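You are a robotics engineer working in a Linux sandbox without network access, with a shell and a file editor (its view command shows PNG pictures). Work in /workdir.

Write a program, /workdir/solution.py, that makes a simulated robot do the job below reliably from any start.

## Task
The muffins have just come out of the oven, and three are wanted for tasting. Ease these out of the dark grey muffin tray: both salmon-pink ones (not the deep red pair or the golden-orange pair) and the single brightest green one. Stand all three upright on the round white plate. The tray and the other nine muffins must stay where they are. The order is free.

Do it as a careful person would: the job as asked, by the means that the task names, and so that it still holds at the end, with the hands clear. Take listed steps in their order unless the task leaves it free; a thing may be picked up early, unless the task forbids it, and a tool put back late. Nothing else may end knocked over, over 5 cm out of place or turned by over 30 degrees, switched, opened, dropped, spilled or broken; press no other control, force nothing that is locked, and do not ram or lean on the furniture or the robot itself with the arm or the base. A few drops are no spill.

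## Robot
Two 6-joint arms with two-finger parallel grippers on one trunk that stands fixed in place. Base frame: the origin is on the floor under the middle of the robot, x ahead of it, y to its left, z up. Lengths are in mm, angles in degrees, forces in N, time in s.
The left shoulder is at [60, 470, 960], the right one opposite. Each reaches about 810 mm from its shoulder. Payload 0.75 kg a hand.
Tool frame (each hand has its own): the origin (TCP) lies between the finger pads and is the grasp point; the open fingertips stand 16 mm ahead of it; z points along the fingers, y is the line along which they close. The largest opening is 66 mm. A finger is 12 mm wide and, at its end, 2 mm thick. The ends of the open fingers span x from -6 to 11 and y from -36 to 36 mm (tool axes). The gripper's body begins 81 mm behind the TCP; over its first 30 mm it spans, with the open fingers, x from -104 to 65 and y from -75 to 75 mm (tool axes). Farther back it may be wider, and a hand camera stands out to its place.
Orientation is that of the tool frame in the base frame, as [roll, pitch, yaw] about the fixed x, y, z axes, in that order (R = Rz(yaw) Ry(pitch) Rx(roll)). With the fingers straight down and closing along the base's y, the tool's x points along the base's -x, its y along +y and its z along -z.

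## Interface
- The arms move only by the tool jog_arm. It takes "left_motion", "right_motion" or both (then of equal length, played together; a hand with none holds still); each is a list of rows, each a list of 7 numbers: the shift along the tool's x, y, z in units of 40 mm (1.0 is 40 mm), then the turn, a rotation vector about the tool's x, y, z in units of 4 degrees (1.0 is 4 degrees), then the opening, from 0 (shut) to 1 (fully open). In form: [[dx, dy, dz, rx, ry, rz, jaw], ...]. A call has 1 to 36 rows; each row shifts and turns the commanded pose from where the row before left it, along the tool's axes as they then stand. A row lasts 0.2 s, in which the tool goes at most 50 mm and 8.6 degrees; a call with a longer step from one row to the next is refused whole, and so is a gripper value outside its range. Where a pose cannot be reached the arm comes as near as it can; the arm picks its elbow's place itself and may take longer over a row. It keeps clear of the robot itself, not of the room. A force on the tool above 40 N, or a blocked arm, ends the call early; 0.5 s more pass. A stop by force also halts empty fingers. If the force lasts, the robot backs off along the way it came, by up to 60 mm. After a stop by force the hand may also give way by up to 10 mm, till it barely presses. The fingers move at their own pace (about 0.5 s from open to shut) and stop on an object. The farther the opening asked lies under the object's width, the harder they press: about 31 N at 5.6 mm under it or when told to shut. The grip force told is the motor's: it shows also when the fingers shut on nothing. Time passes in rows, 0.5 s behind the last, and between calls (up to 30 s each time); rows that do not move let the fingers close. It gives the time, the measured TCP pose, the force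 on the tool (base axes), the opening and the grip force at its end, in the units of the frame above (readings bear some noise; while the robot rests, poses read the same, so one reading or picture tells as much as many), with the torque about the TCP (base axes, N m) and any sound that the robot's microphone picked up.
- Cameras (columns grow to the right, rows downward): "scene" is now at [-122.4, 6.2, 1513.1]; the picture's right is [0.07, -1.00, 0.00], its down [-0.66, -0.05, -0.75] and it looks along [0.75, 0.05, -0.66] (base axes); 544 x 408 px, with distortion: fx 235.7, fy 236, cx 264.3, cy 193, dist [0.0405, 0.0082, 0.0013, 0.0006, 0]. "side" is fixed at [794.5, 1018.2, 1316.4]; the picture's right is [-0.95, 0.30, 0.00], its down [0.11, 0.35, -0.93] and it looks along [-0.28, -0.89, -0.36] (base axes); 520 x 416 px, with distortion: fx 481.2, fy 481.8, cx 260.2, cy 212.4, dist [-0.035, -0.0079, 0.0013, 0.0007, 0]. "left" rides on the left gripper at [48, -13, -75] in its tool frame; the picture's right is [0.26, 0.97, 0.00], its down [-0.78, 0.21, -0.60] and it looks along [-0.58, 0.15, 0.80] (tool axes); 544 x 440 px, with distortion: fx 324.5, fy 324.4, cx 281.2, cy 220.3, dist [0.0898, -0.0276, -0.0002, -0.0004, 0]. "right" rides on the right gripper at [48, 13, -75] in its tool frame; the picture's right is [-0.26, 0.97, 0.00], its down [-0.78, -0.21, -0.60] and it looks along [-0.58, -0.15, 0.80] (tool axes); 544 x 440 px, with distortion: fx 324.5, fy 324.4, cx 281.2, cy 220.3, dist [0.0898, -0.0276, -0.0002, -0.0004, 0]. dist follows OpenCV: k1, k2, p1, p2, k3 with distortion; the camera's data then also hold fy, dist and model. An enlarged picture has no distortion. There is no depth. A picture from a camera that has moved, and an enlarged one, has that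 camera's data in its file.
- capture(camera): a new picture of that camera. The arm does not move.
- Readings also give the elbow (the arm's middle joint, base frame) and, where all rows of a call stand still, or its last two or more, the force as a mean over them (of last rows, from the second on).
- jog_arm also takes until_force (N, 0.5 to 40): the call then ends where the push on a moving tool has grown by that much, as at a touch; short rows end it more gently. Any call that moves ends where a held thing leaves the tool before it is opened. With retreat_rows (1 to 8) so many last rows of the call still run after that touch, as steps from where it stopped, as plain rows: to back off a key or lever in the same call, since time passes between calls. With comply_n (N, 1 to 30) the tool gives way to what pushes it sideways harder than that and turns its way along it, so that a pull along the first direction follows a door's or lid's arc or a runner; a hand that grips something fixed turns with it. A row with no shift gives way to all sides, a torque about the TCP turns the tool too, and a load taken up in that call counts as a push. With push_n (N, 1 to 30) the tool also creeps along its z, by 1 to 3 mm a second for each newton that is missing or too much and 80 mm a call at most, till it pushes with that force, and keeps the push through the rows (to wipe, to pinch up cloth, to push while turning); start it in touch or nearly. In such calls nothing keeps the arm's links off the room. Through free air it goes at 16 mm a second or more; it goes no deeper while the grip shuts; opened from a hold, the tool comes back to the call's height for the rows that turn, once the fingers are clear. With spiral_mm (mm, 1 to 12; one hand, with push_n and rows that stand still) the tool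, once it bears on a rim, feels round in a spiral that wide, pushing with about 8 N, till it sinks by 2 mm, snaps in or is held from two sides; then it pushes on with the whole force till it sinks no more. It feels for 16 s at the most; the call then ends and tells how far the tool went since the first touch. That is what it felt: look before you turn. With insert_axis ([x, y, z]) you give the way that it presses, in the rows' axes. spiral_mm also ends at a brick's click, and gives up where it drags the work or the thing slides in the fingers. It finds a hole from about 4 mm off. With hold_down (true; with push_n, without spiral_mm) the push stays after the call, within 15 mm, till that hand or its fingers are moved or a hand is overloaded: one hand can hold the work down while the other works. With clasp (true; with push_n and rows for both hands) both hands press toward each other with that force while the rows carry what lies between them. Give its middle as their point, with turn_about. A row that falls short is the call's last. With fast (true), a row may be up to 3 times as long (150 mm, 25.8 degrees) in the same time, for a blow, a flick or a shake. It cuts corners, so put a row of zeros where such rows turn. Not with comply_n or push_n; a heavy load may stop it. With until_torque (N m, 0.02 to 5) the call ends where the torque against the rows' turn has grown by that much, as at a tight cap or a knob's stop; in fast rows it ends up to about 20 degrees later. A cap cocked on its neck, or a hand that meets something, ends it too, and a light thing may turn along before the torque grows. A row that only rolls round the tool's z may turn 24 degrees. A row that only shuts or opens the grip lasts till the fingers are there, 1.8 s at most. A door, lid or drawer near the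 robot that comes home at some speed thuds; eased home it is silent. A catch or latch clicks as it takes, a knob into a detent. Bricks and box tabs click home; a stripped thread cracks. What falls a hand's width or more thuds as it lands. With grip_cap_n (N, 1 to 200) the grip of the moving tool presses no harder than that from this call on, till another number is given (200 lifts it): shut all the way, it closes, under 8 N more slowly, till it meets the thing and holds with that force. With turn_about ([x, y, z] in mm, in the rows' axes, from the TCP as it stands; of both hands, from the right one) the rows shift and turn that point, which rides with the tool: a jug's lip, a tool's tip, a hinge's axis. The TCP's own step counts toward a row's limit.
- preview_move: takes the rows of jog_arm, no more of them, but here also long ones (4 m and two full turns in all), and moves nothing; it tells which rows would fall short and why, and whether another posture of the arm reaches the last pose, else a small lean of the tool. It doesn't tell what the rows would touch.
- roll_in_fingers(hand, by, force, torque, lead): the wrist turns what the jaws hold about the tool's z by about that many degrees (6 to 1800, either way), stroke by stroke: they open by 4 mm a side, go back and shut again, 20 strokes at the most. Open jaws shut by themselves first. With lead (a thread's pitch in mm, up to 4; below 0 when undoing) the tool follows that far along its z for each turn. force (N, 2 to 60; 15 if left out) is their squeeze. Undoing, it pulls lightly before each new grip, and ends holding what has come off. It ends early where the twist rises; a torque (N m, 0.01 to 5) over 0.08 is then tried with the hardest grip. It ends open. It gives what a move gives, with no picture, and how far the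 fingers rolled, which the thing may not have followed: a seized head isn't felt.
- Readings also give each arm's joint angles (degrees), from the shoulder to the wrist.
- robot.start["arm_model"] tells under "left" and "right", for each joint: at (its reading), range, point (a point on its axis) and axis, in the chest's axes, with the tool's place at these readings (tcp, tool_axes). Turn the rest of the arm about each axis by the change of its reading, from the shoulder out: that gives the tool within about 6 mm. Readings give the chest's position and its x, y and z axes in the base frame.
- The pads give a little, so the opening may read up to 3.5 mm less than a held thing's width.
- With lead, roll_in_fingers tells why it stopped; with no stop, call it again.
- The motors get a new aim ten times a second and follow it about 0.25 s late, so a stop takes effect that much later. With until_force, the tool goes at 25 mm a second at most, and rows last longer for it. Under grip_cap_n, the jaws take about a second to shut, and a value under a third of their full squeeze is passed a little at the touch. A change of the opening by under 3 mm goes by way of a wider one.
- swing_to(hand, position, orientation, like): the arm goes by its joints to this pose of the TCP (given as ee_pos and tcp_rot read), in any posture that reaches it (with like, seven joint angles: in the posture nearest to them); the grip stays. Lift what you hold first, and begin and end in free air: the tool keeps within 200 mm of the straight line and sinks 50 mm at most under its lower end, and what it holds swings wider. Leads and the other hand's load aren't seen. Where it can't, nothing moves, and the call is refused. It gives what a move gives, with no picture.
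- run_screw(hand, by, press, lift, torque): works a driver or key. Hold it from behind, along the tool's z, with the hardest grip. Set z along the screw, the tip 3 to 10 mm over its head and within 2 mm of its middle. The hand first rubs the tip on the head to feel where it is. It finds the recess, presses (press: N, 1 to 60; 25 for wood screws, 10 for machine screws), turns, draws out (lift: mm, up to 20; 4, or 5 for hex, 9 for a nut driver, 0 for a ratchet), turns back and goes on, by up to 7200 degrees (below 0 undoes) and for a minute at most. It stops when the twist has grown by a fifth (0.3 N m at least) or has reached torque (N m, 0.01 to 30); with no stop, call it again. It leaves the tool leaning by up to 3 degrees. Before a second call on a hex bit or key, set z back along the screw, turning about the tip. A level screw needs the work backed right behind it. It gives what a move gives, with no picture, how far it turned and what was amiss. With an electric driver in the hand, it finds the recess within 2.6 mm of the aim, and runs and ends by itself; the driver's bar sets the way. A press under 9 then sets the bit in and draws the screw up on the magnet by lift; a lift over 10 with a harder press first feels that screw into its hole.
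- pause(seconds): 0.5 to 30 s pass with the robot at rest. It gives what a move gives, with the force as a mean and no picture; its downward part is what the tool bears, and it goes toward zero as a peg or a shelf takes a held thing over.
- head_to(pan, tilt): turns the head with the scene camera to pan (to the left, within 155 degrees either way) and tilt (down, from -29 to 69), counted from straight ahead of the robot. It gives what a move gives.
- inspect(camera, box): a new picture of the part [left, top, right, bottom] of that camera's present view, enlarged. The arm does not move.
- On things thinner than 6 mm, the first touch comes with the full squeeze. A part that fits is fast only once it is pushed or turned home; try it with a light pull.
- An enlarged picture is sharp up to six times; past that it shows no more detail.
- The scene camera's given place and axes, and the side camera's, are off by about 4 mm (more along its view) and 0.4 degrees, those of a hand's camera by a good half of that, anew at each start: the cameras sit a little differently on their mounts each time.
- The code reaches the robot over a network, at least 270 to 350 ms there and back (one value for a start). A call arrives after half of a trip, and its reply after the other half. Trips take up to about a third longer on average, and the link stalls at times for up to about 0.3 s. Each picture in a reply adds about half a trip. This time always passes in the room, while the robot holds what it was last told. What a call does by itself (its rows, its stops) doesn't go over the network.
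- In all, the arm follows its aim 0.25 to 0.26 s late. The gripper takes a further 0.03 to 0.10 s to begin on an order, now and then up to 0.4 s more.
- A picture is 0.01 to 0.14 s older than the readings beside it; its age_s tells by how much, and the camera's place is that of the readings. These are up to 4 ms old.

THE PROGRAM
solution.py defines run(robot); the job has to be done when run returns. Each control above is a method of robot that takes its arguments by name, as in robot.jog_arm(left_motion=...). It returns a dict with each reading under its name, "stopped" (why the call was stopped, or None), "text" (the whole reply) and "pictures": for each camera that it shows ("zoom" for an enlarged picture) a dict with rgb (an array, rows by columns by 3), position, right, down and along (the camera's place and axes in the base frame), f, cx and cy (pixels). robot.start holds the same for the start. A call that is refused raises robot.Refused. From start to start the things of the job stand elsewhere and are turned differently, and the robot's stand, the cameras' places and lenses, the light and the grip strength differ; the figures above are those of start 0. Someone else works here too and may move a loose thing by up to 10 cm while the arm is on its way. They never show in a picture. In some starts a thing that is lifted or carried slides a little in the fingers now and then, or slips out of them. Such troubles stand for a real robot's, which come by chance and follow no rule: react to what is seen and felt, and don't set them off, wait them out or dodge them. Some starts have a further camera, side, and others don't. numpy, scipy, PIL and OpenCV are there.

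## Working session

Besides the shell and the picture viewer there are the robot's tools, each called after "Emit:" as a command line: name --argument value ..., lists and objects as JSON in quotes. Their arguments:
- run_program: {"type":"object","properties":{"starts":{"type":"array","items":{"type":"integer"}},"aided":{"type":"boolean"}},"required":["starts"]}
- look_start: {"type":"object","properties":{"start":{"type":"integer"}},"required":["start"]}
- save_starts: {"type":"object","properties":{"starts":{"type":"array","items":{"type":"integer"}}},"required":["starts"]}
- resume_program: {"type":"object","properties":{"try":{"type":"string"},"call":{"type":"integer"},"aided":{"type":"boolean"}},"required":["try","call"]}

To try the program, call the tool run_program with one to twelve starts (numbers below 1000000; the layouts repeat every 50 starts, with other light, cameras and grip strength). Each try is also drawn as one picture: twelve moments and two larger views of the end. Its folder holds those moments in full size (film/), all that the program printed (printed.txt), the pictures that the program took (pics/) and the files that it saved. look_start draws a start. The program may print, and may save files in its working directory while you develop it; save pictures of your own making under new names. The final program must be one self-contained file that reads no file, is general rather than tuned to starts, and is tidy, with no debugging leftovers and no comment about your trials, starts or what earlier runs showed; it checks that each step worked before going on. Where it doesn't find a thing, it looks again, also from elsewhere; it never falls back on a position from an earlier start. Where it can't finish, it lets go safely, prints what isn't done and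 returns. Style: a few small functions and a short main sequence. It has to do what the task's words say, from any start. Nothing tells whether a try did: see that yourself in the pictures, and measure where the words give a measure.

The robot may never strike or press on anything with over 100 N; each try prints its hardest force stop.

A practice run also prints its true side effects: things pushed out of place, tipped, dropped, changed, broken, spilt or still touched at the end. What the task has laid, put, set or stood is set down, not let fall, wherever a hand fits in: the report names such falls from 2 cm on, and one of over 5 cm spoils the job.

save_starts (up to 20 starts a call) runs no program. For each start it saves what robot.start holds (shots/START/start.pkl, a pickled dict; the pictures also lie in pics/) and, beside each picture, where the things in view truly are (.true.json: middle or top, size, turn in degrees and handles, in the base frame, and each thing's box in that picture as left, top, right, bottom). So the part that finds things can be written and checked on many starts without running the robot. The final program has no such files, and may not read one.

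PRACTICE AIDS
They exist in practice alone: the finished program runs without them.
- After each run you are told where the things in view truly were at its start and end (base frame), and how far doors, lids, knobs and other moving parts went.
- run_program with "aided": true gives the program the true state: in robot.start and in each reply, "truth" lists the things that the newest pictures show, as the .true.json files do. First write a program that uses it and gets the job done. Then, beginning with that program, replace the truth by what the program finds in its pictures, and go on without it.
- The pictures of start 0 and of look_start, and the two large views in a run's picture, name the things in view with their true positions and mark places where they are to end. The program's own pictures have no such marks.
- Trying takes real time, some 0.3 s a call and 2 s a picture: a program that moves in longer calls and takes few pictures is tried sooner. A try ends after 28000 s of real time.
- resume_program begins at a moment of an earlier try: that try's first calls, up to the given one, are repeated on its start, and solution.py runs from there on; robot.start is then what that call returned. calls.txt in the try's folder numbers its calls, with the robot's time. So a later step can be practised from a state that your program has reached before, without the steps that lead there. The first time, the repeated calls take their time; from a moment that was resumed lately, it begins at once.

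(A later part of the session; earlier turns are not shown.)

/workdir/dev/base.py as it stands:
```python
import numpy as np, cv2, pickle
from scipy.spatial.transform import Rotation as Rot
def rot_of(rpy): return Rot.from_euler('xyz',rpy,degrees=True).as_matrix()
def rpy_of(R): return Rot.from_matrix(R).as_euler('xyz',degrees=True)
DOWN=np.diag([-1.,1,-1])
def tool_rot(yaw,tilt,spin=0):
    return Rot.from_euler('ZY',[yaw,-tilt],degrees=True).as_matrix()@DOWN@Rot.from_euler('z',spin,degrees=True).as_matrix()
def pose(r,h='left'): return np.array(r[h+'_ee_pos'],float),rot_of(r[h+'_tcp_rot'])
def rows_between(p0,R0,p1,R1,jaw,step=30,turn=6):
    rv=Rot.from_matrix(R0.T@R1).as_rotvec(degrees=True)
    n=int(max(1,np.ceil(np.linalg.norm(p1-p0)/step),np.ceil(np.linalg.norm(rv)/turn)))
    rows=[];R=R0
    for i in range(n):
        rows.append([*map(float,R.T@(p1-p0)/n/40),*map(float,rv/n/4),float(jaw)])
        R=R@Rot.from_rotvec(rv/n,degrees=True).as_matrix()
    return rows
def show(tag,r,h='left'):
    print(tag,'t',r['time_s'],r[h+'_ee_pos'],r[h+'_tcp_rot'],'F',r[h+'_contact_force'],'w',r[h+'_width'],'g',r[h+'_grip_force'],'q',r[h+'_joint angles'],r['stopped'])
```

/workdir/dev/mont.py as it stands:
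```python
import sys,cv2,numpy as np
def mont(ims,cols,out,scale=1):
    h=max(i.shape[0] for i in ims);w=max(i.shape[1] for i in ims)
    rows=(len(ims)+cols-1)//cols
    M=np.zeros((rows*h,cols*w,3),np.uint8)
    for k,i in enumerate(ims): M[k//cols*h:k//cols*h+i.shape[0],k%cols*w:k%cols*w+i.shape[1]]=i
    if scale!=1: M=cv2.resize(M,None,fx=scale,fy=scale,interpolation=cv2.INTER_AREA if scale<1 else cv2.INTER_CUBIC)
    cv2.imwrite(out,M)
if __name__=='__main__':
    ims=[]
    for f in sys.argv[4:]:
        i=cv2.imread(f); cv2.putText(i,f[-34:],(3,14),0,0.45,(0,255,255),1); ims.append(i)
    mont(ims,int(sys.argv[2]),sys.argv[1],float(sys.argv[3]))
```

View /workdir/dev/m1.png

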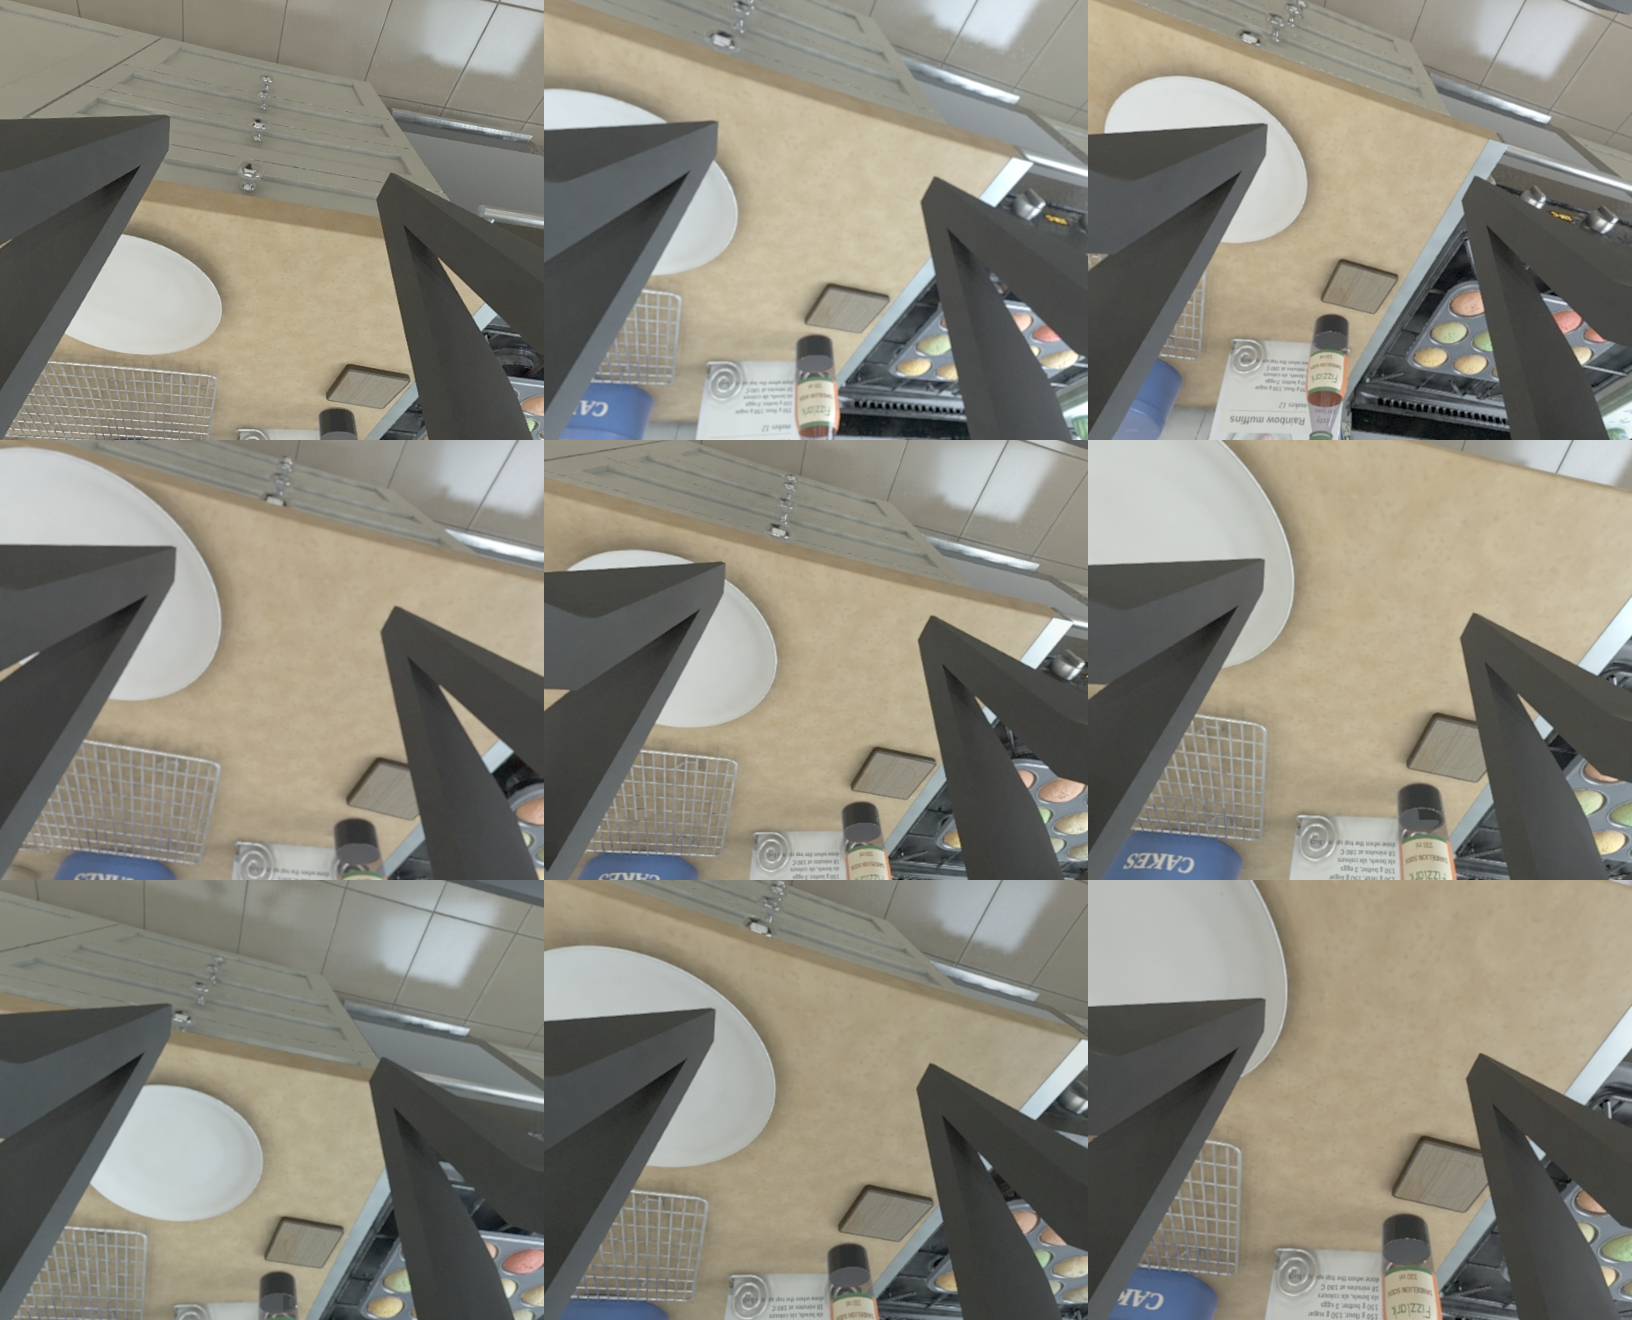

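```bash
cd /workdir; cat > dev/f2.py <<'E'
import sys; sys.path.insert(0,'dev')
from base import *
from mont import mont
np.set_printoptions(precision=2,suppress=True,linewidth=200)
Ps=[];Rs=[];out=[]
for s in range(40):
    d=pickle.load(open(f'shots/{s}/start.pkl','rb')); c=d['pictures']['left']
    p,R=pose(d); Ps.append(R.T@(c['position']-p)); Rs.append(R.T@np.c_[c['right'],c['down'],c['along']])
P=np.mean(Ps,0); Rc=Rot.from_matrix(Rs).mean().as_matrix(); print(P,np.std(Ps,0),Rc,rpy_of(Rc))
K=np.array([[c['f'],0,c['cx']],[0,c['fy'],c['cy']],[0,0,1]])
def rays(uv):
    n=cv2.undistortPoints(np.array(uv,float).reshape(-1,1,2),K,c['dist']).reshape(-1,2)
    return np.c_[n,np.ones(len(n))]@Rc.T
ims=[]
for s in range(40):
    d=pickle.load(open(f'shots/{s}/start.pkl','rb')); c=d['pictures']['left']
    g=cv2.GaussianBlur(c['rgb'].max(2),(0,0),0.7)
    if min(g[100:200,200:215].min(),g[140:160,360:440].min(),g[140:300,340:360].min(), g[80:95,80:200].min())<85: continue
    m=(g<80).astype(np.uint8)
    res=[]
    for (x0,y0,x1,y1) in [(90,90,200,260),(350,150,450,290)]:
        cs,_=cv2.findContours(m[y0:y1,x0:x1].copy(),cv2.RETR_EXTERNAL,cv2.CHAIN_APPROX_NONE)
        k=max(cs,key=len); a=cv2.approxPolyDP(k,2,True).reshape(-1,2)+[x0,y0]
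        res.append(a.tolist())
    print(s,res)
    ims.append(cv2.resize(np.hstack([c['rgb'][90:180,130:200],c['rgb'][150:240,360:430]])[...,::-1],None,fx=4,fy=4,interpolation=cv2.INTER_CUBIC))
mont([(255*(i/255.)**.5).astype(np.uint8) for i in ims[:6]],3,'dev/m1.png')
for uv,y in [((173,120),-33),((172,149),-33),((0,410),-33),((390,176),33),((378,202),33),((428,440),33)]:
    r=rays([uv])[0]; print(uv,P+r*(y-P[1])/r[1],P+r*(16-P[2])/r[2])
E
python3 dev/f2.py
```

```text
[ 47.71 -12.55 -75.65] [0.28 0.29 0.15] [[ 0.26 -0.78 -0.58]
 [ 0.97  0.21  0.15]
 [ 0.   -0.6   0.8 ]] [-36.63  -0.01  75.16]Traceback (most recent call last):
  File "/workdir/dev/f2.py", line 27, in <module>
    mont([(255*(i/255.)**.5).astype(np.uint8) for i in ims[:6]],3,'dev/m1.png')
    ~~~~^^^^^^^^^^^^^^^^^^^^^^^^^^^^^^^^^^^^^^^^^^^^^^^^^^^^^^^^^^^^^^^^^^^^^^^
  File "/workdir/dev/mont.py", line 3, in mont
    h=max(i.shape[0] for i in ims);w=max(i.shape[1] for i in ims)
ValueError: max() iterable argument is empty
```

View /workdir/dev/m1.png

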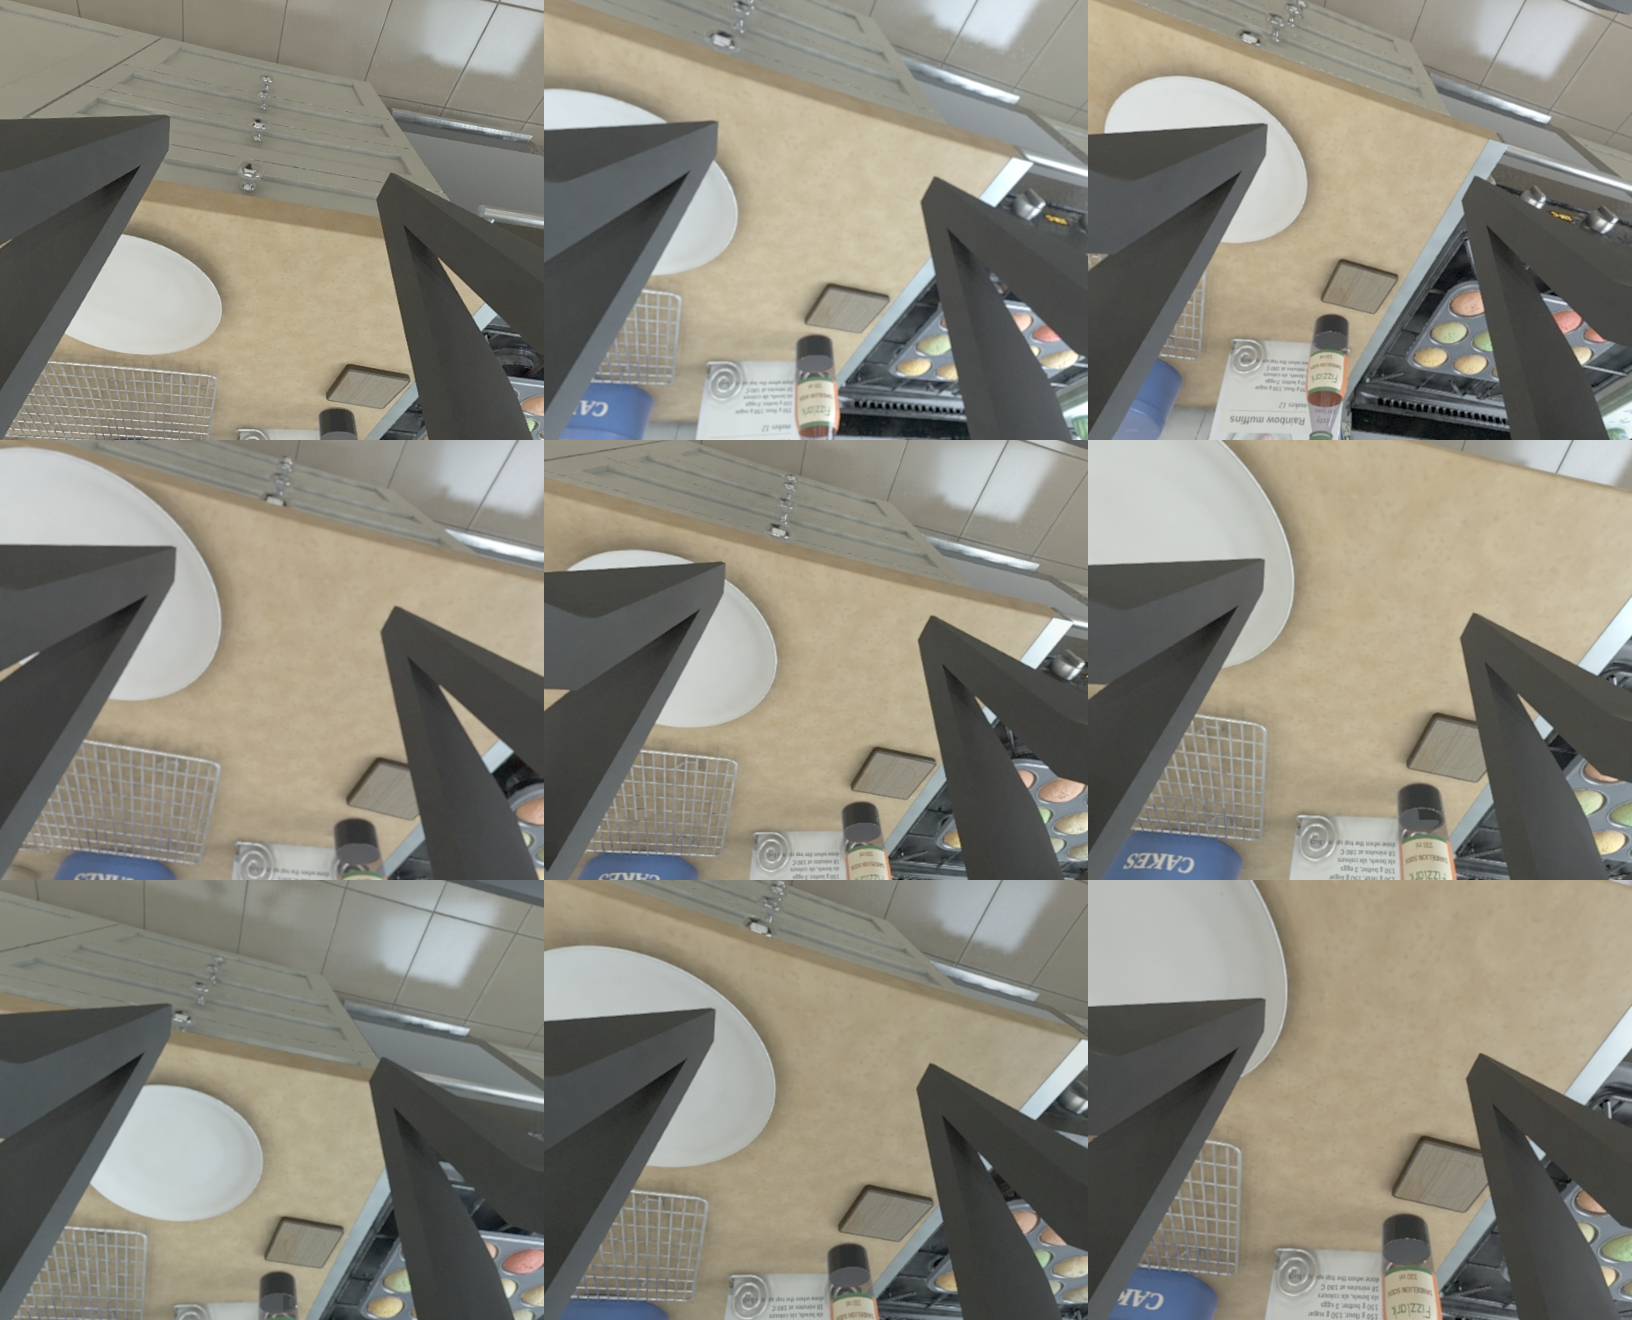

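```bash
cd /workdir; python3 - <<'E'
import re
s=open('dev/f2.py').read()
s=s.replace("g[80:95,80:200].min())<85","g[80:95,80:200].min())<50").replace("m=(g<80)","m=(g<65)")
open('dev/f2.py','w').write(s)
E
python3 dev/f2.py
```

```text
[ 47.71 -12.55 -75.65] [0.28 0.29 0.15] [[ 0.26 -0.78 -0.58]
 [ 0.97  0.21  0.15]
 [ 0.   -0.6   0.8 ]] [-36.63  -0.01  75.16]
0 [[[169, 116], [90, 117], [90, 259], [105, 259], [122, 232], [151, 239], [183, 254], [155, 237], [133, 230], [124, 231], [168, 149]], [[391, 172], [376, 201], [395, 288], [449, 289], [449, 278], [438, 260], [439, 257], [449, 267], [449, 201]]]
3 [[[173, 107], [90, 106], [90, 259], [106, 259], [171, 144], [174, 129]], [[394, 167], [381, 194], [401, 289], [449, 289], [449, 265], [439, 248], [441, 245], [449, 252], [449, 192]]]
4 [[[180, 123], [161, 122], [90, 128], [90, 259], [122, 259], [178, 153]], [[387, 176], [374, 200], [392, 289], [449, 289], [449, 282], [446, 284], [431, 259], [432, 256], [449, 272], [449, 208]]]
8 [[[169, 129], [90, 135], [90, 259], [116, 257], [169, 159]], [[385, 184], [373, 206], [388, 289], [442, 289], [435, 277], [436, 274], [448, 286], [446, 289], [449, 289], [449, 217], [390, 184]]]
18 [[[173, 122], [90, 125], [90, 259], [114, 259], [171, 155]], [[394, 178], [381, 202], [398, 289], [449, 289], [449, 277], [444, 269], [445, 266], [449, 269], [449, 205]]]
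20 [[[182, 127], [128, 129], [90, 134], [90, 259], [128, 259], [181, 158]], [[397, 181], [384, 204], [401, 289], [449, 289], [449, 207]]]
21 [[[177, 125], [90, 131], [90, 259], [123, 258], [176, 156]], [[390, 178], [377, 204], [396, 289], [449, 289], [449, 284], [437, 264], [440, 261], [449, 270], [449, 207]]]
26 [[[170, 115], [90, 117], [90, 259], [106, 259], [169, 148]], [[391, 174], [378, 199], [395, 277], [390, 289], [449, 289], [449, 201]]]
28 [[[169, 124], [90, 129], [90, 259], [113, 259], [168, 158]], [[392, 181], [379, 208], [396, 288], [449, 289], [449, 210]]]
30 [[[166, 107], [90, 106], [90, 259], [98, 259], [163, 147], [167, 128]], [[390, 166], [377, 195], [397, 289], [449, 289], [449, 270], [437, 251], [439, 248], [449, 257], [449, 193]]]
35 [[[165, 116], [90, 118], [90, 259], [103, 259], [165, 149]], [[383, 171], [370, 197], [389, 289], [448, 289], [429, 256], [431, 255], [449, 273], [449, 204]]]
36 [[[172, 116], [90, 119], [90, 259], [111, 259], [172, 148]], [[386, 171], [374, 194], [392, 289], [449, 289], [449, 202]]]
37 [[[164, 134], [90, 140], [90, 259], [111, 259], [163, 164]], [[376, 186], [364, 208], [378, 289], [449, 289], [449, 208], [438, 221]]]
(173, 120) [  9.35 -33.    13.14] [  8.12 -33.66  16.  ]
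(172, 149) [  0.24 -33.    13.94] [ -0.85 -33.47  16.  ]
(0, 410) [  0.25 -33.   -57.13] [-187.09 -113.71   16.  ]
(390, 176) [ 8.14 33.   14.62] [ 7.54 33.7  16.  ]
(378, 202) [-1.06 33.   13.44] [-2.46 34.31 16.  ]
(428, 440) [-14.88  33.   -48.83] [-166.15  143.09   16.  ]
```

View /workdir/dev/m1.png

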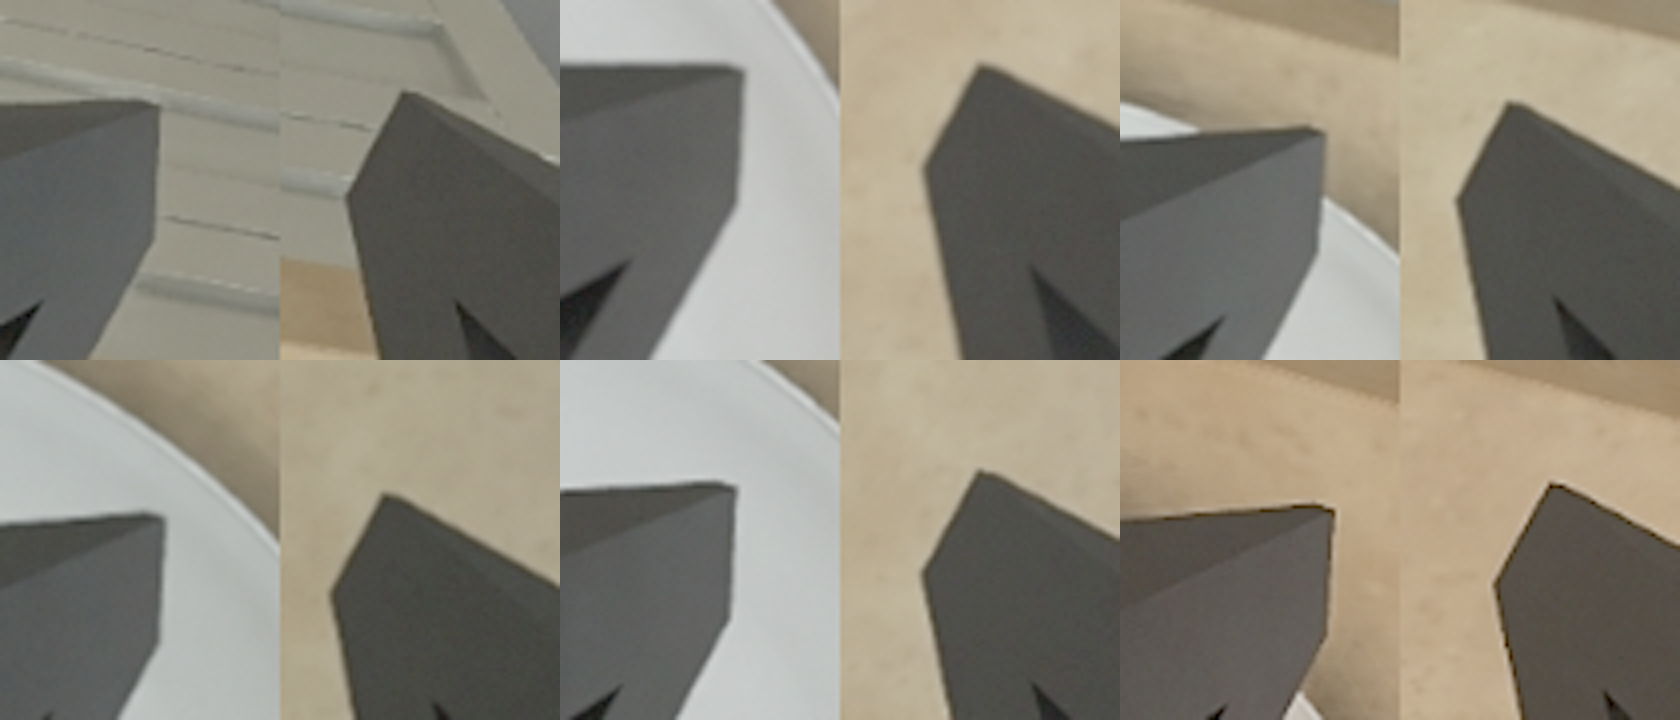

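```bash
cd /workdir; cat > dev/f3.py <<'E'
import sys; sys.path.insert(0,'dev')
from base import *
from scipy.ndimage import map_coordinates
from scipy.optimize import least_squares
np.set_printoptions(precision=2,suppress=True,linewidth=200)
D=[pickle.load(open(f'shots/{s}/start.pkl','rb'))['pictures']['left'] for s in range(40)]
c=D[0];K=np.array([[c['f'],0,c['cx']],[0,c['fy'],c['cy']],[0,0,1]])
P=np.array([47.71,-12.55,-75.65]);Rc=rot_of([-36.63,-0.01,75.16])
def proj(X,t,rv=(0,0,0)):
    Y=(X-P-t)@(Rot.from_rotvec(rv,degrees=True).as_matrix()@Rc); n=Y[...,:2]/Y[...,2:]; r2=(n**2).sum(-1,keepdims=True)
    return n*(1+c['dist'][0]*r2+c['dist'][1]*r2*r2)*[c['f'],c['fy']]+[c['cx'],c['cy']]
def edges(m):
    x1,x2,y0,z0,x3,y3,y1,x4,y4=m; E=[]
    for s in(-1,1):
        pts=np.array([[x4,s*y4,-15],[x1,s*y1,z0],[x1,s*y0,z0],[x2,s*y0,z0],[x3,s*y3,-15]])
        for a,b in((0,1),(2,3),(3,4)):
            E.append((pts[a],pts[b]) if s<0 else (pts[b],pts[a]))
    return E
def samples(m,t,rv=(0,0,0)):
    X=[];N=[]
    for a,b in edges(m):
        u=np.linspace(.12,.88,12)[:,None]; x=a+(b-a)*u; d=proj(x+(b-a)*.01,t,rv)-proj(x,t,rv); d/=np.linalg.norm(d,axis=1,keepdims=True)
        X.append(x);N.append(np.c_[d[:,1],-d[:,0]])
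    return np.vstack(X),np.vstack(N)
m=np.array([8,-1,33.3,15,-8,34.5,35,15,46.])
def at(g,uv): return map_coordinates(g,[uv[...,1],uv[...,0]],order=1,mode='nearest')
G=[cv2.GaussianBlur(d['rgb'].astype(np.float32).mean(2),(0,0),0.8) for d in D]
for it in range(4):
    X,N=samples(m,np.zeros(3)); obs=[];T=[]
    grid=np.stack(np.meshgrid(np.arange(-8,8.1,.7),np.arange(-8,8.1,.7),np.arange(-12,12.1,1.5)),-1).reshape(-1,3)@Rc.T
    UV=proj(X[None],grid[:,None])
    for g in G:
        L=np.log(g+10); sc=np.clip(at(L,UV+2.5*N)-at(L,UV-2.5*N),-.5,.5).mean(1); t=grid[sc.argmax()]; T.append(t)
        uv=proj(X,t); o=np.arange(-6,6.01,.1); pr=uv[:,None]+o[None,:,None]*N[:,None]
        gr=at(g,pr+N[:,None])-at(g,pr-N[:,None]); k=gr.argmax(1)
        obs.append((uv+o[k][:,None]*N,gr.max(1)>12,sc.max()))
    def res(v):
        m=v[:9]; V=v[9:].reshape(-1,6); out=[]
        X,_=samples(m,np.zeros(3))
        for (uv,ok,_),w in zip(obs,V): out+= [((proj(X,w[:3],w[3:])-uv)*N).sum(1)*ok/.4,w[:3]/2.5,w[3:]/.3]
        return np.concatenate(out)
    v=least_squares(res,np.r_[m,np.c_[T,np.zeros((40,3))].ravel()],loss='soft_l1',f_scale=2,max_nfev=12)
    m=v.x[:9];V=v.x[9:].reshape(-1,6); print(m,np.median(abs(v.fun))*.4,V.mean(0),(V[:,:3]@Rc).std(0),V[:,3:].std(0))
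print(np.c_[V[:,:3]@Rc,V[:,3:],[o[2] for o in obs]])
E
time python3 dev/f3.py
```

```text
[  8.85  -0.97  32.97  13.84 -10.    35.19  35.17  15.16  45.96] 0.1649851462554558 [ 0.88  0.48 -2.12  0.05 -0.    0.04] [1.36 1.67 3.03] [0.18 0.12 0.22]
[  8.93  -0.77  32.86  13.64 -10.28  35.36  35.5   15.29  46.05] 0.16964212587437874 [ 0.98  0.38 -1.88 -0.   -0.02  0.  ] [1.42 1.65 3.12] [0.15 0.15 0.19]
[  9.05  -0.64  32.89  13.69 -10.25  35.42  35.61  15.41  46.12] 0.19019411932096997 [ 1.14  0.36 -1.9   0.   -0.02 -0.02] [1.52 1.72 3.15] [0.13 0.14 0.16]
[  8.93  -0.58  32.74  13.62 -10.15  35.28  35.95  15.41  46.09] 0.15762245984114714 [ 1.01  0.45 -1.63 -0.02 -0.02  0.05] [1.26 1.65 2.92] [0.26 0.28 0.23]
[[ 0.88  0.39  0.99  0.   -0.09 -0.1   0.5 ]
 [ 0.78 -0.17 -0.87  0.18  0.06  0.09  0.47]
 [ 0.76  0.51 -5.    0.17 -0.01  0.28  0.4 ]
 [-0.48  2.24  0.35  0.15 -0.52 -0.47  0.5 ]
 [ 0.02  0.43 -5.68  0.11 -0.21 -0.14  0.5 ]
 [ 0.94  1.35 -4.4   0.1  -0.03 -0.1   0.5 ]
 [ 1.77  0.49 -3.91 -0.12  0.43  0.11  0.48]
 [-1.25 -2.26  5.12  0.66 -0.3   0.51  0.28]
 [ 1.59 -2.25 -1.56  0.16 -0.   -0.16  0.5 ]
 [-0.31  0.14 -1.77 -0.08 -0.31  0.01  0.5 ]
 [ 1.64  4.88 -8.19 -0.75  0.58  0.29  0.35]
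 [ 2.15 -0.7  -3.63 -0.2   0.04  0.12  0.49]
 [ 1.68  0.56 -2.67  0.02 -0.3  -0.3   0.5 ]
 [ 0.01  2.15  1.1   0.01 -0.42  0.17  0.45]
 [-1.1   2.07 -5.69 -0.5   0.73  0.34  0.32]
 [ 1.19  0.78 -0.32  0.11 -0.09 -0.05  0.5 ]
 [-0.57 -1.09 -1.16  0.01 -0.23  0.22  0.5 ]
 [ 0.1  -0.19 -2.12  0.2  -0.11  0.1   0.48]
 [ 0.06 -1.12  1.03  0.15 -0.15 -0.05  0.5 ]
 [-1.04 -0.49 -3.59 -0.1  -0.13 -0.1   0.5 ]
 [-1.3  -1.52 -1.62  0.35 -0.05  0.08  0.49]
 [-0.4  -0.22 -3.52 -0.12  0.1   0.17  0.5 ]
 [ 0.71  2.87 -5.9   0.06 -0.09 -0.14  0.49]
 [ 0.34  1.95  0.38 -0.19 -0.27  0.04  0.49]
 [-0.43 -0.02 -0.67 -0.12 -0.11 -0.09  0.49]
 [ 1.65 -0.15 -0.82 -0.19 -0.02  0.2   0.5 ]
 [ 0.8   0.62  0.82  0.25 -0.06 -0.12  0.47]
 [ 0.41 -0.27 -2.02 -0.55  0.8   0.01  0.36]
 [ 0.14 -1.31  1.2  -0.12  0.3  -0.05  0.49]
 [-0.09 -1.24  0.31  0.25  0.14 -0.13  0.5 ]
 [ 1.22  2.37  1.29  0.07 -0.29 -0.09  0.5 ]
 [ 0.99 -1.78  2.92 -0.54  0.19 -0.19  0.29]
 [ 4.67  3.99 -9.22 -0.44  0.24  0.8   0.36]
 [-0.68  0.79  0.93  0.17 -0.03 -0.1   0.48]
 [ 0.78 -0.42  0.65  0.23 -0.22  0.48  0.38]
 [ 2.52  1.04 -1.5  -0.13 -0.19  0.24  0.5 ]
 [ 0.96  1.38 -3.14 -0.03 -0.24  0.03  0.5 ]
 [ 3.9  -2.77 -4.06  0.   -0.01  0.08  0.48]
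 [ 1.49 -1.57 -3.42 -0.15  0.08 -0.02  0.45]
 [ 1.09 -0.38 -3.46 -0.04  0.09 -0.04  0.41]]
real	0m23.848s
user	0m30.608s
sys	0m0.262s
```

```bash
cd /workdir; cat > dev/vis.py <<'E'
from scipy.ndimage import map_coordinates
CAM_POS=np.array([47.71,-12.55,-75.65]); CAM_ROT=rot_of([-36.63,-0.01,75.16])
FINGER=np.array([(14.4,46.1,-13),(7.9,35.5,15.7),(7.9,32.9,15.7),(-1.6,32.9,15.7),(-11.2,35.3,-13)])
TIP=np.array([3.2,0,15.7])
def project(pic,Y):
    n=Y[...,:2]/np.maximum(Y[...,2:],1); r2=np.minimum((n**2).sum(-1,keepdims=True),2)
    k=pic.get('dist',[0,0])
    return n*(1+k[0]*r2+k[1]*r2*r2)*[pic['f'],pic.get('fy',pic['f'])]+[pic['cx'],pic['cy']]
def at(g,uv): return map_coordinates(g,[uv[...,1],uv[...,0]],order=1,mode='nearest')
def unit(v): return v/np.linalg.norm(v,axis=-1,keepdims=True)
def calibrate(pic):
    X=[];N=[]
    for s in(-1,1):
        for a,b in((0,1),(2,3),(3,4)):
            x=np.linspace(FINGER[a],FINGER[b],16)[2:-2]*[1,s,1]
            d=unit(np.gradient(project(pic,(x-CAM_POS)@CAM_ROT),axis=0))
            X.append(x);N.append(s*np.c_[-d[:,1],d[:,0]])
    X,N=np.vstack(X),np.vstack(N)
    g=cv2.GaussianBlur(pic['rgb'].astype(np.float32).mean(2),(0,0),0.8)+10
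    pos=CAM_POS
    for span,reach in((8,2.5),(1.2,1)):
        u=np.linspace(-span,span,21)
        c=pos+np.stack(np.meshgrid(u,u,1.6*u),-1).reshape(-1,3)@CAM_ROT.T
        uv=project(pic,(X-c[:,None])@CAM_ROT)
        sc=np.clip((at(g,uv+reach*N)-at(g,uv-reach*N))/(at(g,uv+5*N)+at(g,uv-5*N)),-.6,.6).mean(1)
        pos=c[sc.argmax()]
    return pos,sc.max()
def finger_mask(pic,cam,width):
    m=np.zeros(pic['rgb'].shape[:2],np.uint8)
    ends=np.array([(7.9,35.5,15.7),(7.9,32.9,15.7),(-1.6,32.9,15.7),(-1.6,35.5,15.7)])
    roots=np.array([(14.4,46.1,-13),(14.4,35.3,-13),(-11.2,35.3,-13),(-11.2,46.1,-13)])
    for s in(-1,1):
        X=(np.vstack([ends+k*(roots-ends) for k in (0,1,2,2.7)])-[0,33-width/2,0])*[1,s,1]
        cv2.fillConvexPoly(m,cv2.convexHull(project(pic,(X-cam)@CAM_ROT).round().astype(np.int32)),1)
    m[[0,-1]]=1;m[:,[0,-1]]=1
    return cv2.dilate(m,np.ones((7,7),np.uint8))
def dome_outline(c,r,eye,h=11.,n=40):
    S=np.array([1,1,r/h]); v=(eye-c)*S; d=np.linalg.norm(v); u=v/d
    e1=unit(np.cross(u,[0,0,1.])); e2=np.cross(u,e1); a=np.arange(n)[:,None]*2*np.pi/n
    T=r*r/d*u+r*np.sqrt(1-r*r/d/d)*(np.cos(a)*e1+np.sin(a)*e2)
    low=T[:,2]<0; T[low]=r*unit(T[low]*[1,1,0])
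    return T/S
def fit_tray(pic,eye,R,centres,hidden,reaches=(8,5,3,2),h=11.,r0=28.,draw=None):
    rgb=cv2.GaussianBlur(pic['rgb'].astype(np.float32),(0,0),1.0)
    g=rgb[...,:2].max(2)-0.6*rgb[...,2]
    n=len(centres); off=np.zeros((n,3))
    for reach in reaches:
        A=[];b=[];pts=[];who=[]
        for i,c in enumerate(centres):
            c=c+[off[i,0],off[i,1],0]; r=r0+off[i,2]
            T=dome_outline(c,r,eye,h); X=c+T
            Y=(X-eye)@R
            if Y[:,2].min()<30: continue
            uv=project(pic,Y); t=unit(np.roll(uv,-1,0)-np.roll(uv,1,0)); N=np.c_[t[:,1],-t[:,0]]
            N*=np.sign(((uv-uv.mean(0))*N).sum())
            px=pic['f']/Y[:,2].mean(); o=np.linspace(-1,1,41)*max(reach*px,3)
            P=uv[:,None]+o[:,None]*N[:,None]
            fall=at(g,P-1.5*N[:,None])-at(g,P+1.5*N[:,None]); k=fall.argmax(1)
            ok=(at(hidden,P).max(1)==0)&(fall.max(1)>6)&(k>0)&(k<40)
            G=np.stack([((project(pic,(X+e*.01-eye)@R)-uv)*N).sum(1)/.01 for e in np.eye(3)],1)
            J=np.zeros((len(X),6+3*n)); J[:,:3]=-G; J[:,3:6]=-np.cross(X-eye,G); J[:,6+3*i:8+3*i]=G[:,:2]; J[:,8+3*i]=(G*T*[1,1,0]).sum(1)/r
            sig=max(.7,.4*px)
            A.append(J[ok]/sig);b.append(o[k][ok]/sig);pts.append((uv+o[k][:,None]*N)[ok]);who+=[i]*ok.sum()
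            if draw is not None and reach==reaches[-1]: cv2.polylines(draw,[(uv*16).astype(np.int32)],True,(0,255,255),1,cv2.LINE_AA,4)
        A=np.vstack(A);b=np.concatenate(b)
        prior=np.r_[np.full(3,1/30),np.full(3,1/.1),np.tile([1/.25,1/.25,1/.5],n)]; x0=np.r_[np.zeros(6),-off.ravel()]
        w=np.ones(len(b))
        for _ in range(6):
            x=np.linalg.solve(A.T@(A*w[:,None])+np.diag(prior**2),A.T@(w*b)+prior**2*x0); e=A@x-b; w=1/(1+(e/1.5)**2)
        eye=eye+x[:3];R=Rot.from_rotvec(x[3:6]).as_matrix()@R;off=off+x[6:].reshape(-1,3)
    if draw is not None:
        for p,ee in zip(np.vstack(pts),e): cv2.circle(draw,tuple(p.round().astype(int)),1,(255,0,255) if abs(ee)<2 else (0,0,255),-1)
    return eye,R,off,np.bincount(np.array(who)[abs(e)<2],minlength=n),np.median(abs(e))
GRID7=np.array([(580,505),(578,587),(575,671),(571,755),(664,507),(661,590),(658,674),(654,757),(748,510),(745,593),(742,677),(738,760)],float)
def rays(pic,uv):
    K=np.array([[pic['f'],0,pic['cx']],[0,pic.get('fy',pic['f']),pic['cy']],[0,0,1]])
    n=cv2.undistortPoints(np.array(uv,float).reshape(-1,1,2),K,np.array(pic.get('dist',np.zeros(5)),float)).reshape(-1,2)
    return np.c_[n,np.ones(len(n))]
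def blobs(pic,hidden):
    rgb=cv2.GaussianBlur(pic['rgb'].astype(np.float32),(0,0),1.2); top=rgb[...,:2].max(2)
    m=((top-rgb[...,2]>0.08*top)&(top>70)|(rgb.min(2)>215)).astype(np.uint8)
    m=cv2.morphologyEx(m,cv2.MORPH_OPEN,cv2.getStructuringElement(cv2.MORPH_ELLIPSE,(7,7)))
    out=[]
    for c in cv2.findContours(m,cv2.RETR_EXTERNAL,cv2.CHAIN_APPROX_NONE)[0]:
        if cv2.contourArea(c)<150 or hidden[c[:,0,1],c[:,0,0]].mean()>.2: continue
        (u,v),(a,b),_=cv2.fitEllipse(c)
        if abs(cv2.contourArea(c)/(a*b*np.pi/4)-1)<.08 and a>.3*b: out.append((u,v))
    return np.array(out)
def coarse(pic,eye,R,centres,hidden):
    uv=blobs(pic,hidden); d=unit(rays(pic,uv)@R.T); m=unit(centres+[0,0,3]-eye); best=None
    for a in d:
        for b in m:
            ax=np.cross(a,b)
            if np.linalg.norm(ax)>.3: continue
            Q=Rot.from_rotvec(ax).as_matrix(); E=np.linalg.norm((d@Q.T)[:,None]-m,axis=2)*np.linalg.norm(centres-eye,axis=1)
            sc=np.exp(-(E.min(1)/15)**2).sum()-4*np.linalg.norm(ax)
            if best is None or sc>best[0]: best=(sc,Q,E)
    _,Q,E=best; ok=E.min(1)<20; j=E.argmin(1)[ok]
    from scipy.optimize import least_squares
    f=lambda x:np.r_[(project(pic,(centres[j]+[0,0,3]-eye-x[:3])@Rot.from_rotvec(x[3:]).as_matrix()@R)-uv[ok]).ravel()/3,x[:3]/15,x[3:]/.07]
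    x=least_squares(f,np.zeros(6),loss='soft_l1').x
    return eye+x[:3],Rot.from_rotvec(x[3:]).as_matrix()@R
def cam_of(pic): return np.array(pic['position']),Rot.from_matrix(np.c_[pic['right'],pic['down'],pic['along']]).as_matrix()
E
cat > dev/t1.py <<'E'
exec(open('dev/base.py').read());exec(open('dev/vis.py').read())
import sys; sys.path.insert(0,'dev')
from mont import mont
np.set_printoptions(precision=1,suppress=True,linewidth=200)
cam=CAM_POS+CAM_ROT@[0,0.4,-4.5]
ims=[]
for run in('004_start7','005_start7'):
  for r in pickle.load(open(f'runs/{run}/log.pkl','rb')):
    if 'left' not in r['pictures']: continue
    pic=r['pictures']['left']; eye,R=cam_of(pic); hid=finger_mask(pic,cam,66)
    C=np.c_[GRID7,np.full(12,938.)]; im=pic['rgb'][...,::-1].copy(); im[hid>0]//=2
    try:
        e1,R1=coarse(pic,eye,R,C,hid)
        e2,R2,off,cnt,res=fit_tray(pic,e1,R1,C,hid,draw=im)
    except Exception as ex: print(ex); continue
    tip=e2+R2@CAM_ROT.T@(TIP-cam); tip0=eye+R@CAM_ROT.T@(TIP-CAM_POS)
    print(tip,'dtip',tip-tip0,'drot',Rot.from_matrix(R2@R.T).as_rotvec(degrees=True),'coarse',e2-e1,cnt,round(res,2),off[1],off[:,2]); ims.append(im)
mont(ims[:4]+ims[-8:-4]+ims[-1:],3,'dev/m1.png')
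E
python3 dev/t1.py
```

```text
[ 300.5  469.4 1178.6] dtip [ 1.5 -0.6 -1. ] drot [-4.2 -0.9  1.3] coarse [-2.3  5.4 -0.2] [40 40 28  0 40 39 40 15 40 40 39 40] 0.42 [0.1 0.2 2.3] [1.5 2.3 1.2 0.  0.8 1.1 1.1 1.  0.9 1.2 0.3 0.5]
[ 506.9  593.5 1130.9] dtip [ 1.2  3.5 -1.9] drot [-3.5 -1.7  0.9] coarse [-5.1  5.2 -2.5] [33 40 40 26 22 40 40  0 37 40 40 28] 0.42 [-0.   0.4  3.3] [2.2 3.3 2.3 1.2 1.4 2.  1.9 0.  1.4 1.9 0.8 0.7]
[ 512.7  548.8 1017.2] dtip [ 2.8 -0.6 -2.5] drot [-4.  -1.6  3.1] coarse [-4.2  0.7 -3.1] [25 40  0  0 40 40 21  0 40 40 36 11] 0.48 [-0.2 -0.4  3.1] [1.2 3.1 0.  0.  1.3 1.8 1.7 0.  1.4 1.9 0.9 0.7]
[512.3 548.3 973.7] dtip [ 3.7 -0.5 -2. ] drot [-4.2 -1.4  3.7] coarse [-3.8  0.5 -2.2] [23 40  0  0 35 35 18  0 35 36 21  0] 0.64 [-0.1 -0.4  2.9] [1.  2.9 0.  0.  1.  1.8 1.6 0.  1.1 1.7 1.3 0. ]
[509.8 547.7 977.7] dtip [ 1.4 -1.   1.1] drot [-4.2 -0.9  3.6] coarse [ 1.6 -1.   1.5] [10 25  0  0 15 35  7  0 18 37  9  0] 0.62 [-0.1 -0.3  3.1] [0.9 3.1 0.  0.  0.8 2.1 1.7 0.  0.7 1.9 0.9 0. ]
OpenCV(4.12.0) /io/opencv/modules/calib3d/src/undistort.dispatch.cpp:347: error: (-215:Assertion failed) CV_IS_MAT(_src) && CV_IS_MAT(_dst) && (_src->rows == 1 || _src->cols == 1) && (_dst->rows == 1 || _dst->cols == 1) && _src->cols + _src->rows - 1 == _dst->rows + _dst->cols - 1 && (CV_MAT_TYPE(_src->type) == CV_32FC2 || CV_MAT_TYPE(_src->type) == CV_64FC2) && (CV_MAT_TYPE(_dst->type) == CV_32FC2 || CV_MAT_TYPE(_dst->type) == CV_64FC2) in function 'cvUndistortPointsInternal'

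[ 439.2  558.7 1085.4] dtip [3.3 0.6 0.1] drot [-4.6 -1.7  2.6] coarse [-3.   4.  -2.5] [22 40 40 10 16 39 40 40 19 40 37 40] 0.45 [-0.   0.2  3.1] [1.7 3.1 1.9 1.6 1.1 1.7 1.6 1.4 1.  1.6 0.7 0.6]
[ 578.3  588.9 1035.7] dtip [2.1 1.8 0.1] drot [-4.5 -1.4  2.6] coarse [-5.9  1.7 -1.9] [ 8 26 38 13 26 40 29  0  0 40 35 29] 0.59 [-0.1  0.2  3.5] [1.3 3.5 2.4 1.6 1.4 2.3 2.  0.  0.  2.1 1.  0.7]
[580.6 589.3 992.6] dtip [ 2.5  1.7 -0.1] drot [-4.5 -1.4  3.1] coarse [-6.4 -0.2 -0.5] [13 31 23  2 15 38 29  0  0 40 33 26] 0.65 [-0.2  0.2  3.4] [1.4 3.4 2.2 0.6 1.  2.1 1.8 0.  0.  1.9 0.8 0.5]
[581.1 589.5 973.1] dtip [ 2.6  1.8 -0.4] drot [-4.5 -1.3  3.3] coarse [-7.4 -0.4 -0.9] [14 32 17  0  7 35 31  0  0 38 30 28] 0.73 [-0.   0.2  3.3] [1.5 3.3 2.  0.  0.7 2.1 1.8 0.  0.  1.8 1.1 0.8]
[580.  589.6 969.2] dtip [ 2.8  1.6 -0.3] drot [-4.4 -1.2  3.4] coarse [-7.4 -0.7 -0.9] [14 39 14  0  6 38 28  0  0 35 26 28] 0.76 [-0.   0.1  3.2] [1.4 3.2 1.9 0.  0.7 2.  1.8 0.  0.  1.8 1.  0.9]
[581.  587.2 961.9] dtip [ 2.8  1.5 -0.5] drot [-4.3 -1.2  3.5] coarse [-7.7 -0.9 -1.6] [13 37 11  0  3 35 27  0  0 35 24 28] 0.79 [-0.   0.1  3.2] [1.3 3.2 1.9 0.  0.5 2.  1.8 0.  0.  1.8 1.2 0.9]
[581.2 588.1 965.3] dtip [ 2.5  1.8 -0.6] drot [-4.4 -1.2  3.5] coarse [-6.6 -1.6  0. ] [14 36 11  0  3 35 28  0  0 38 29 28] 0.8 [-0.   0.2  3.2] [1.4 3.2 1.9 0.  0.4 2.  1.6 0.  0.  1.8 1.1 1. ]
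[580.6 588.  952.6] dtip [ 3.2  1.8 -1.3] drot [-4.2 -1.4  3.7] coarse [-7.7 -1.2 -2.6] [12 35  5  0  1 36 27  0  0 34 27 30] 0.8 [ 0.  -0.   2.9] [1.4 2.9 1.7 0.  0.1 1.8 1.5 0.  0.  1.8 1.1 0.8]
```

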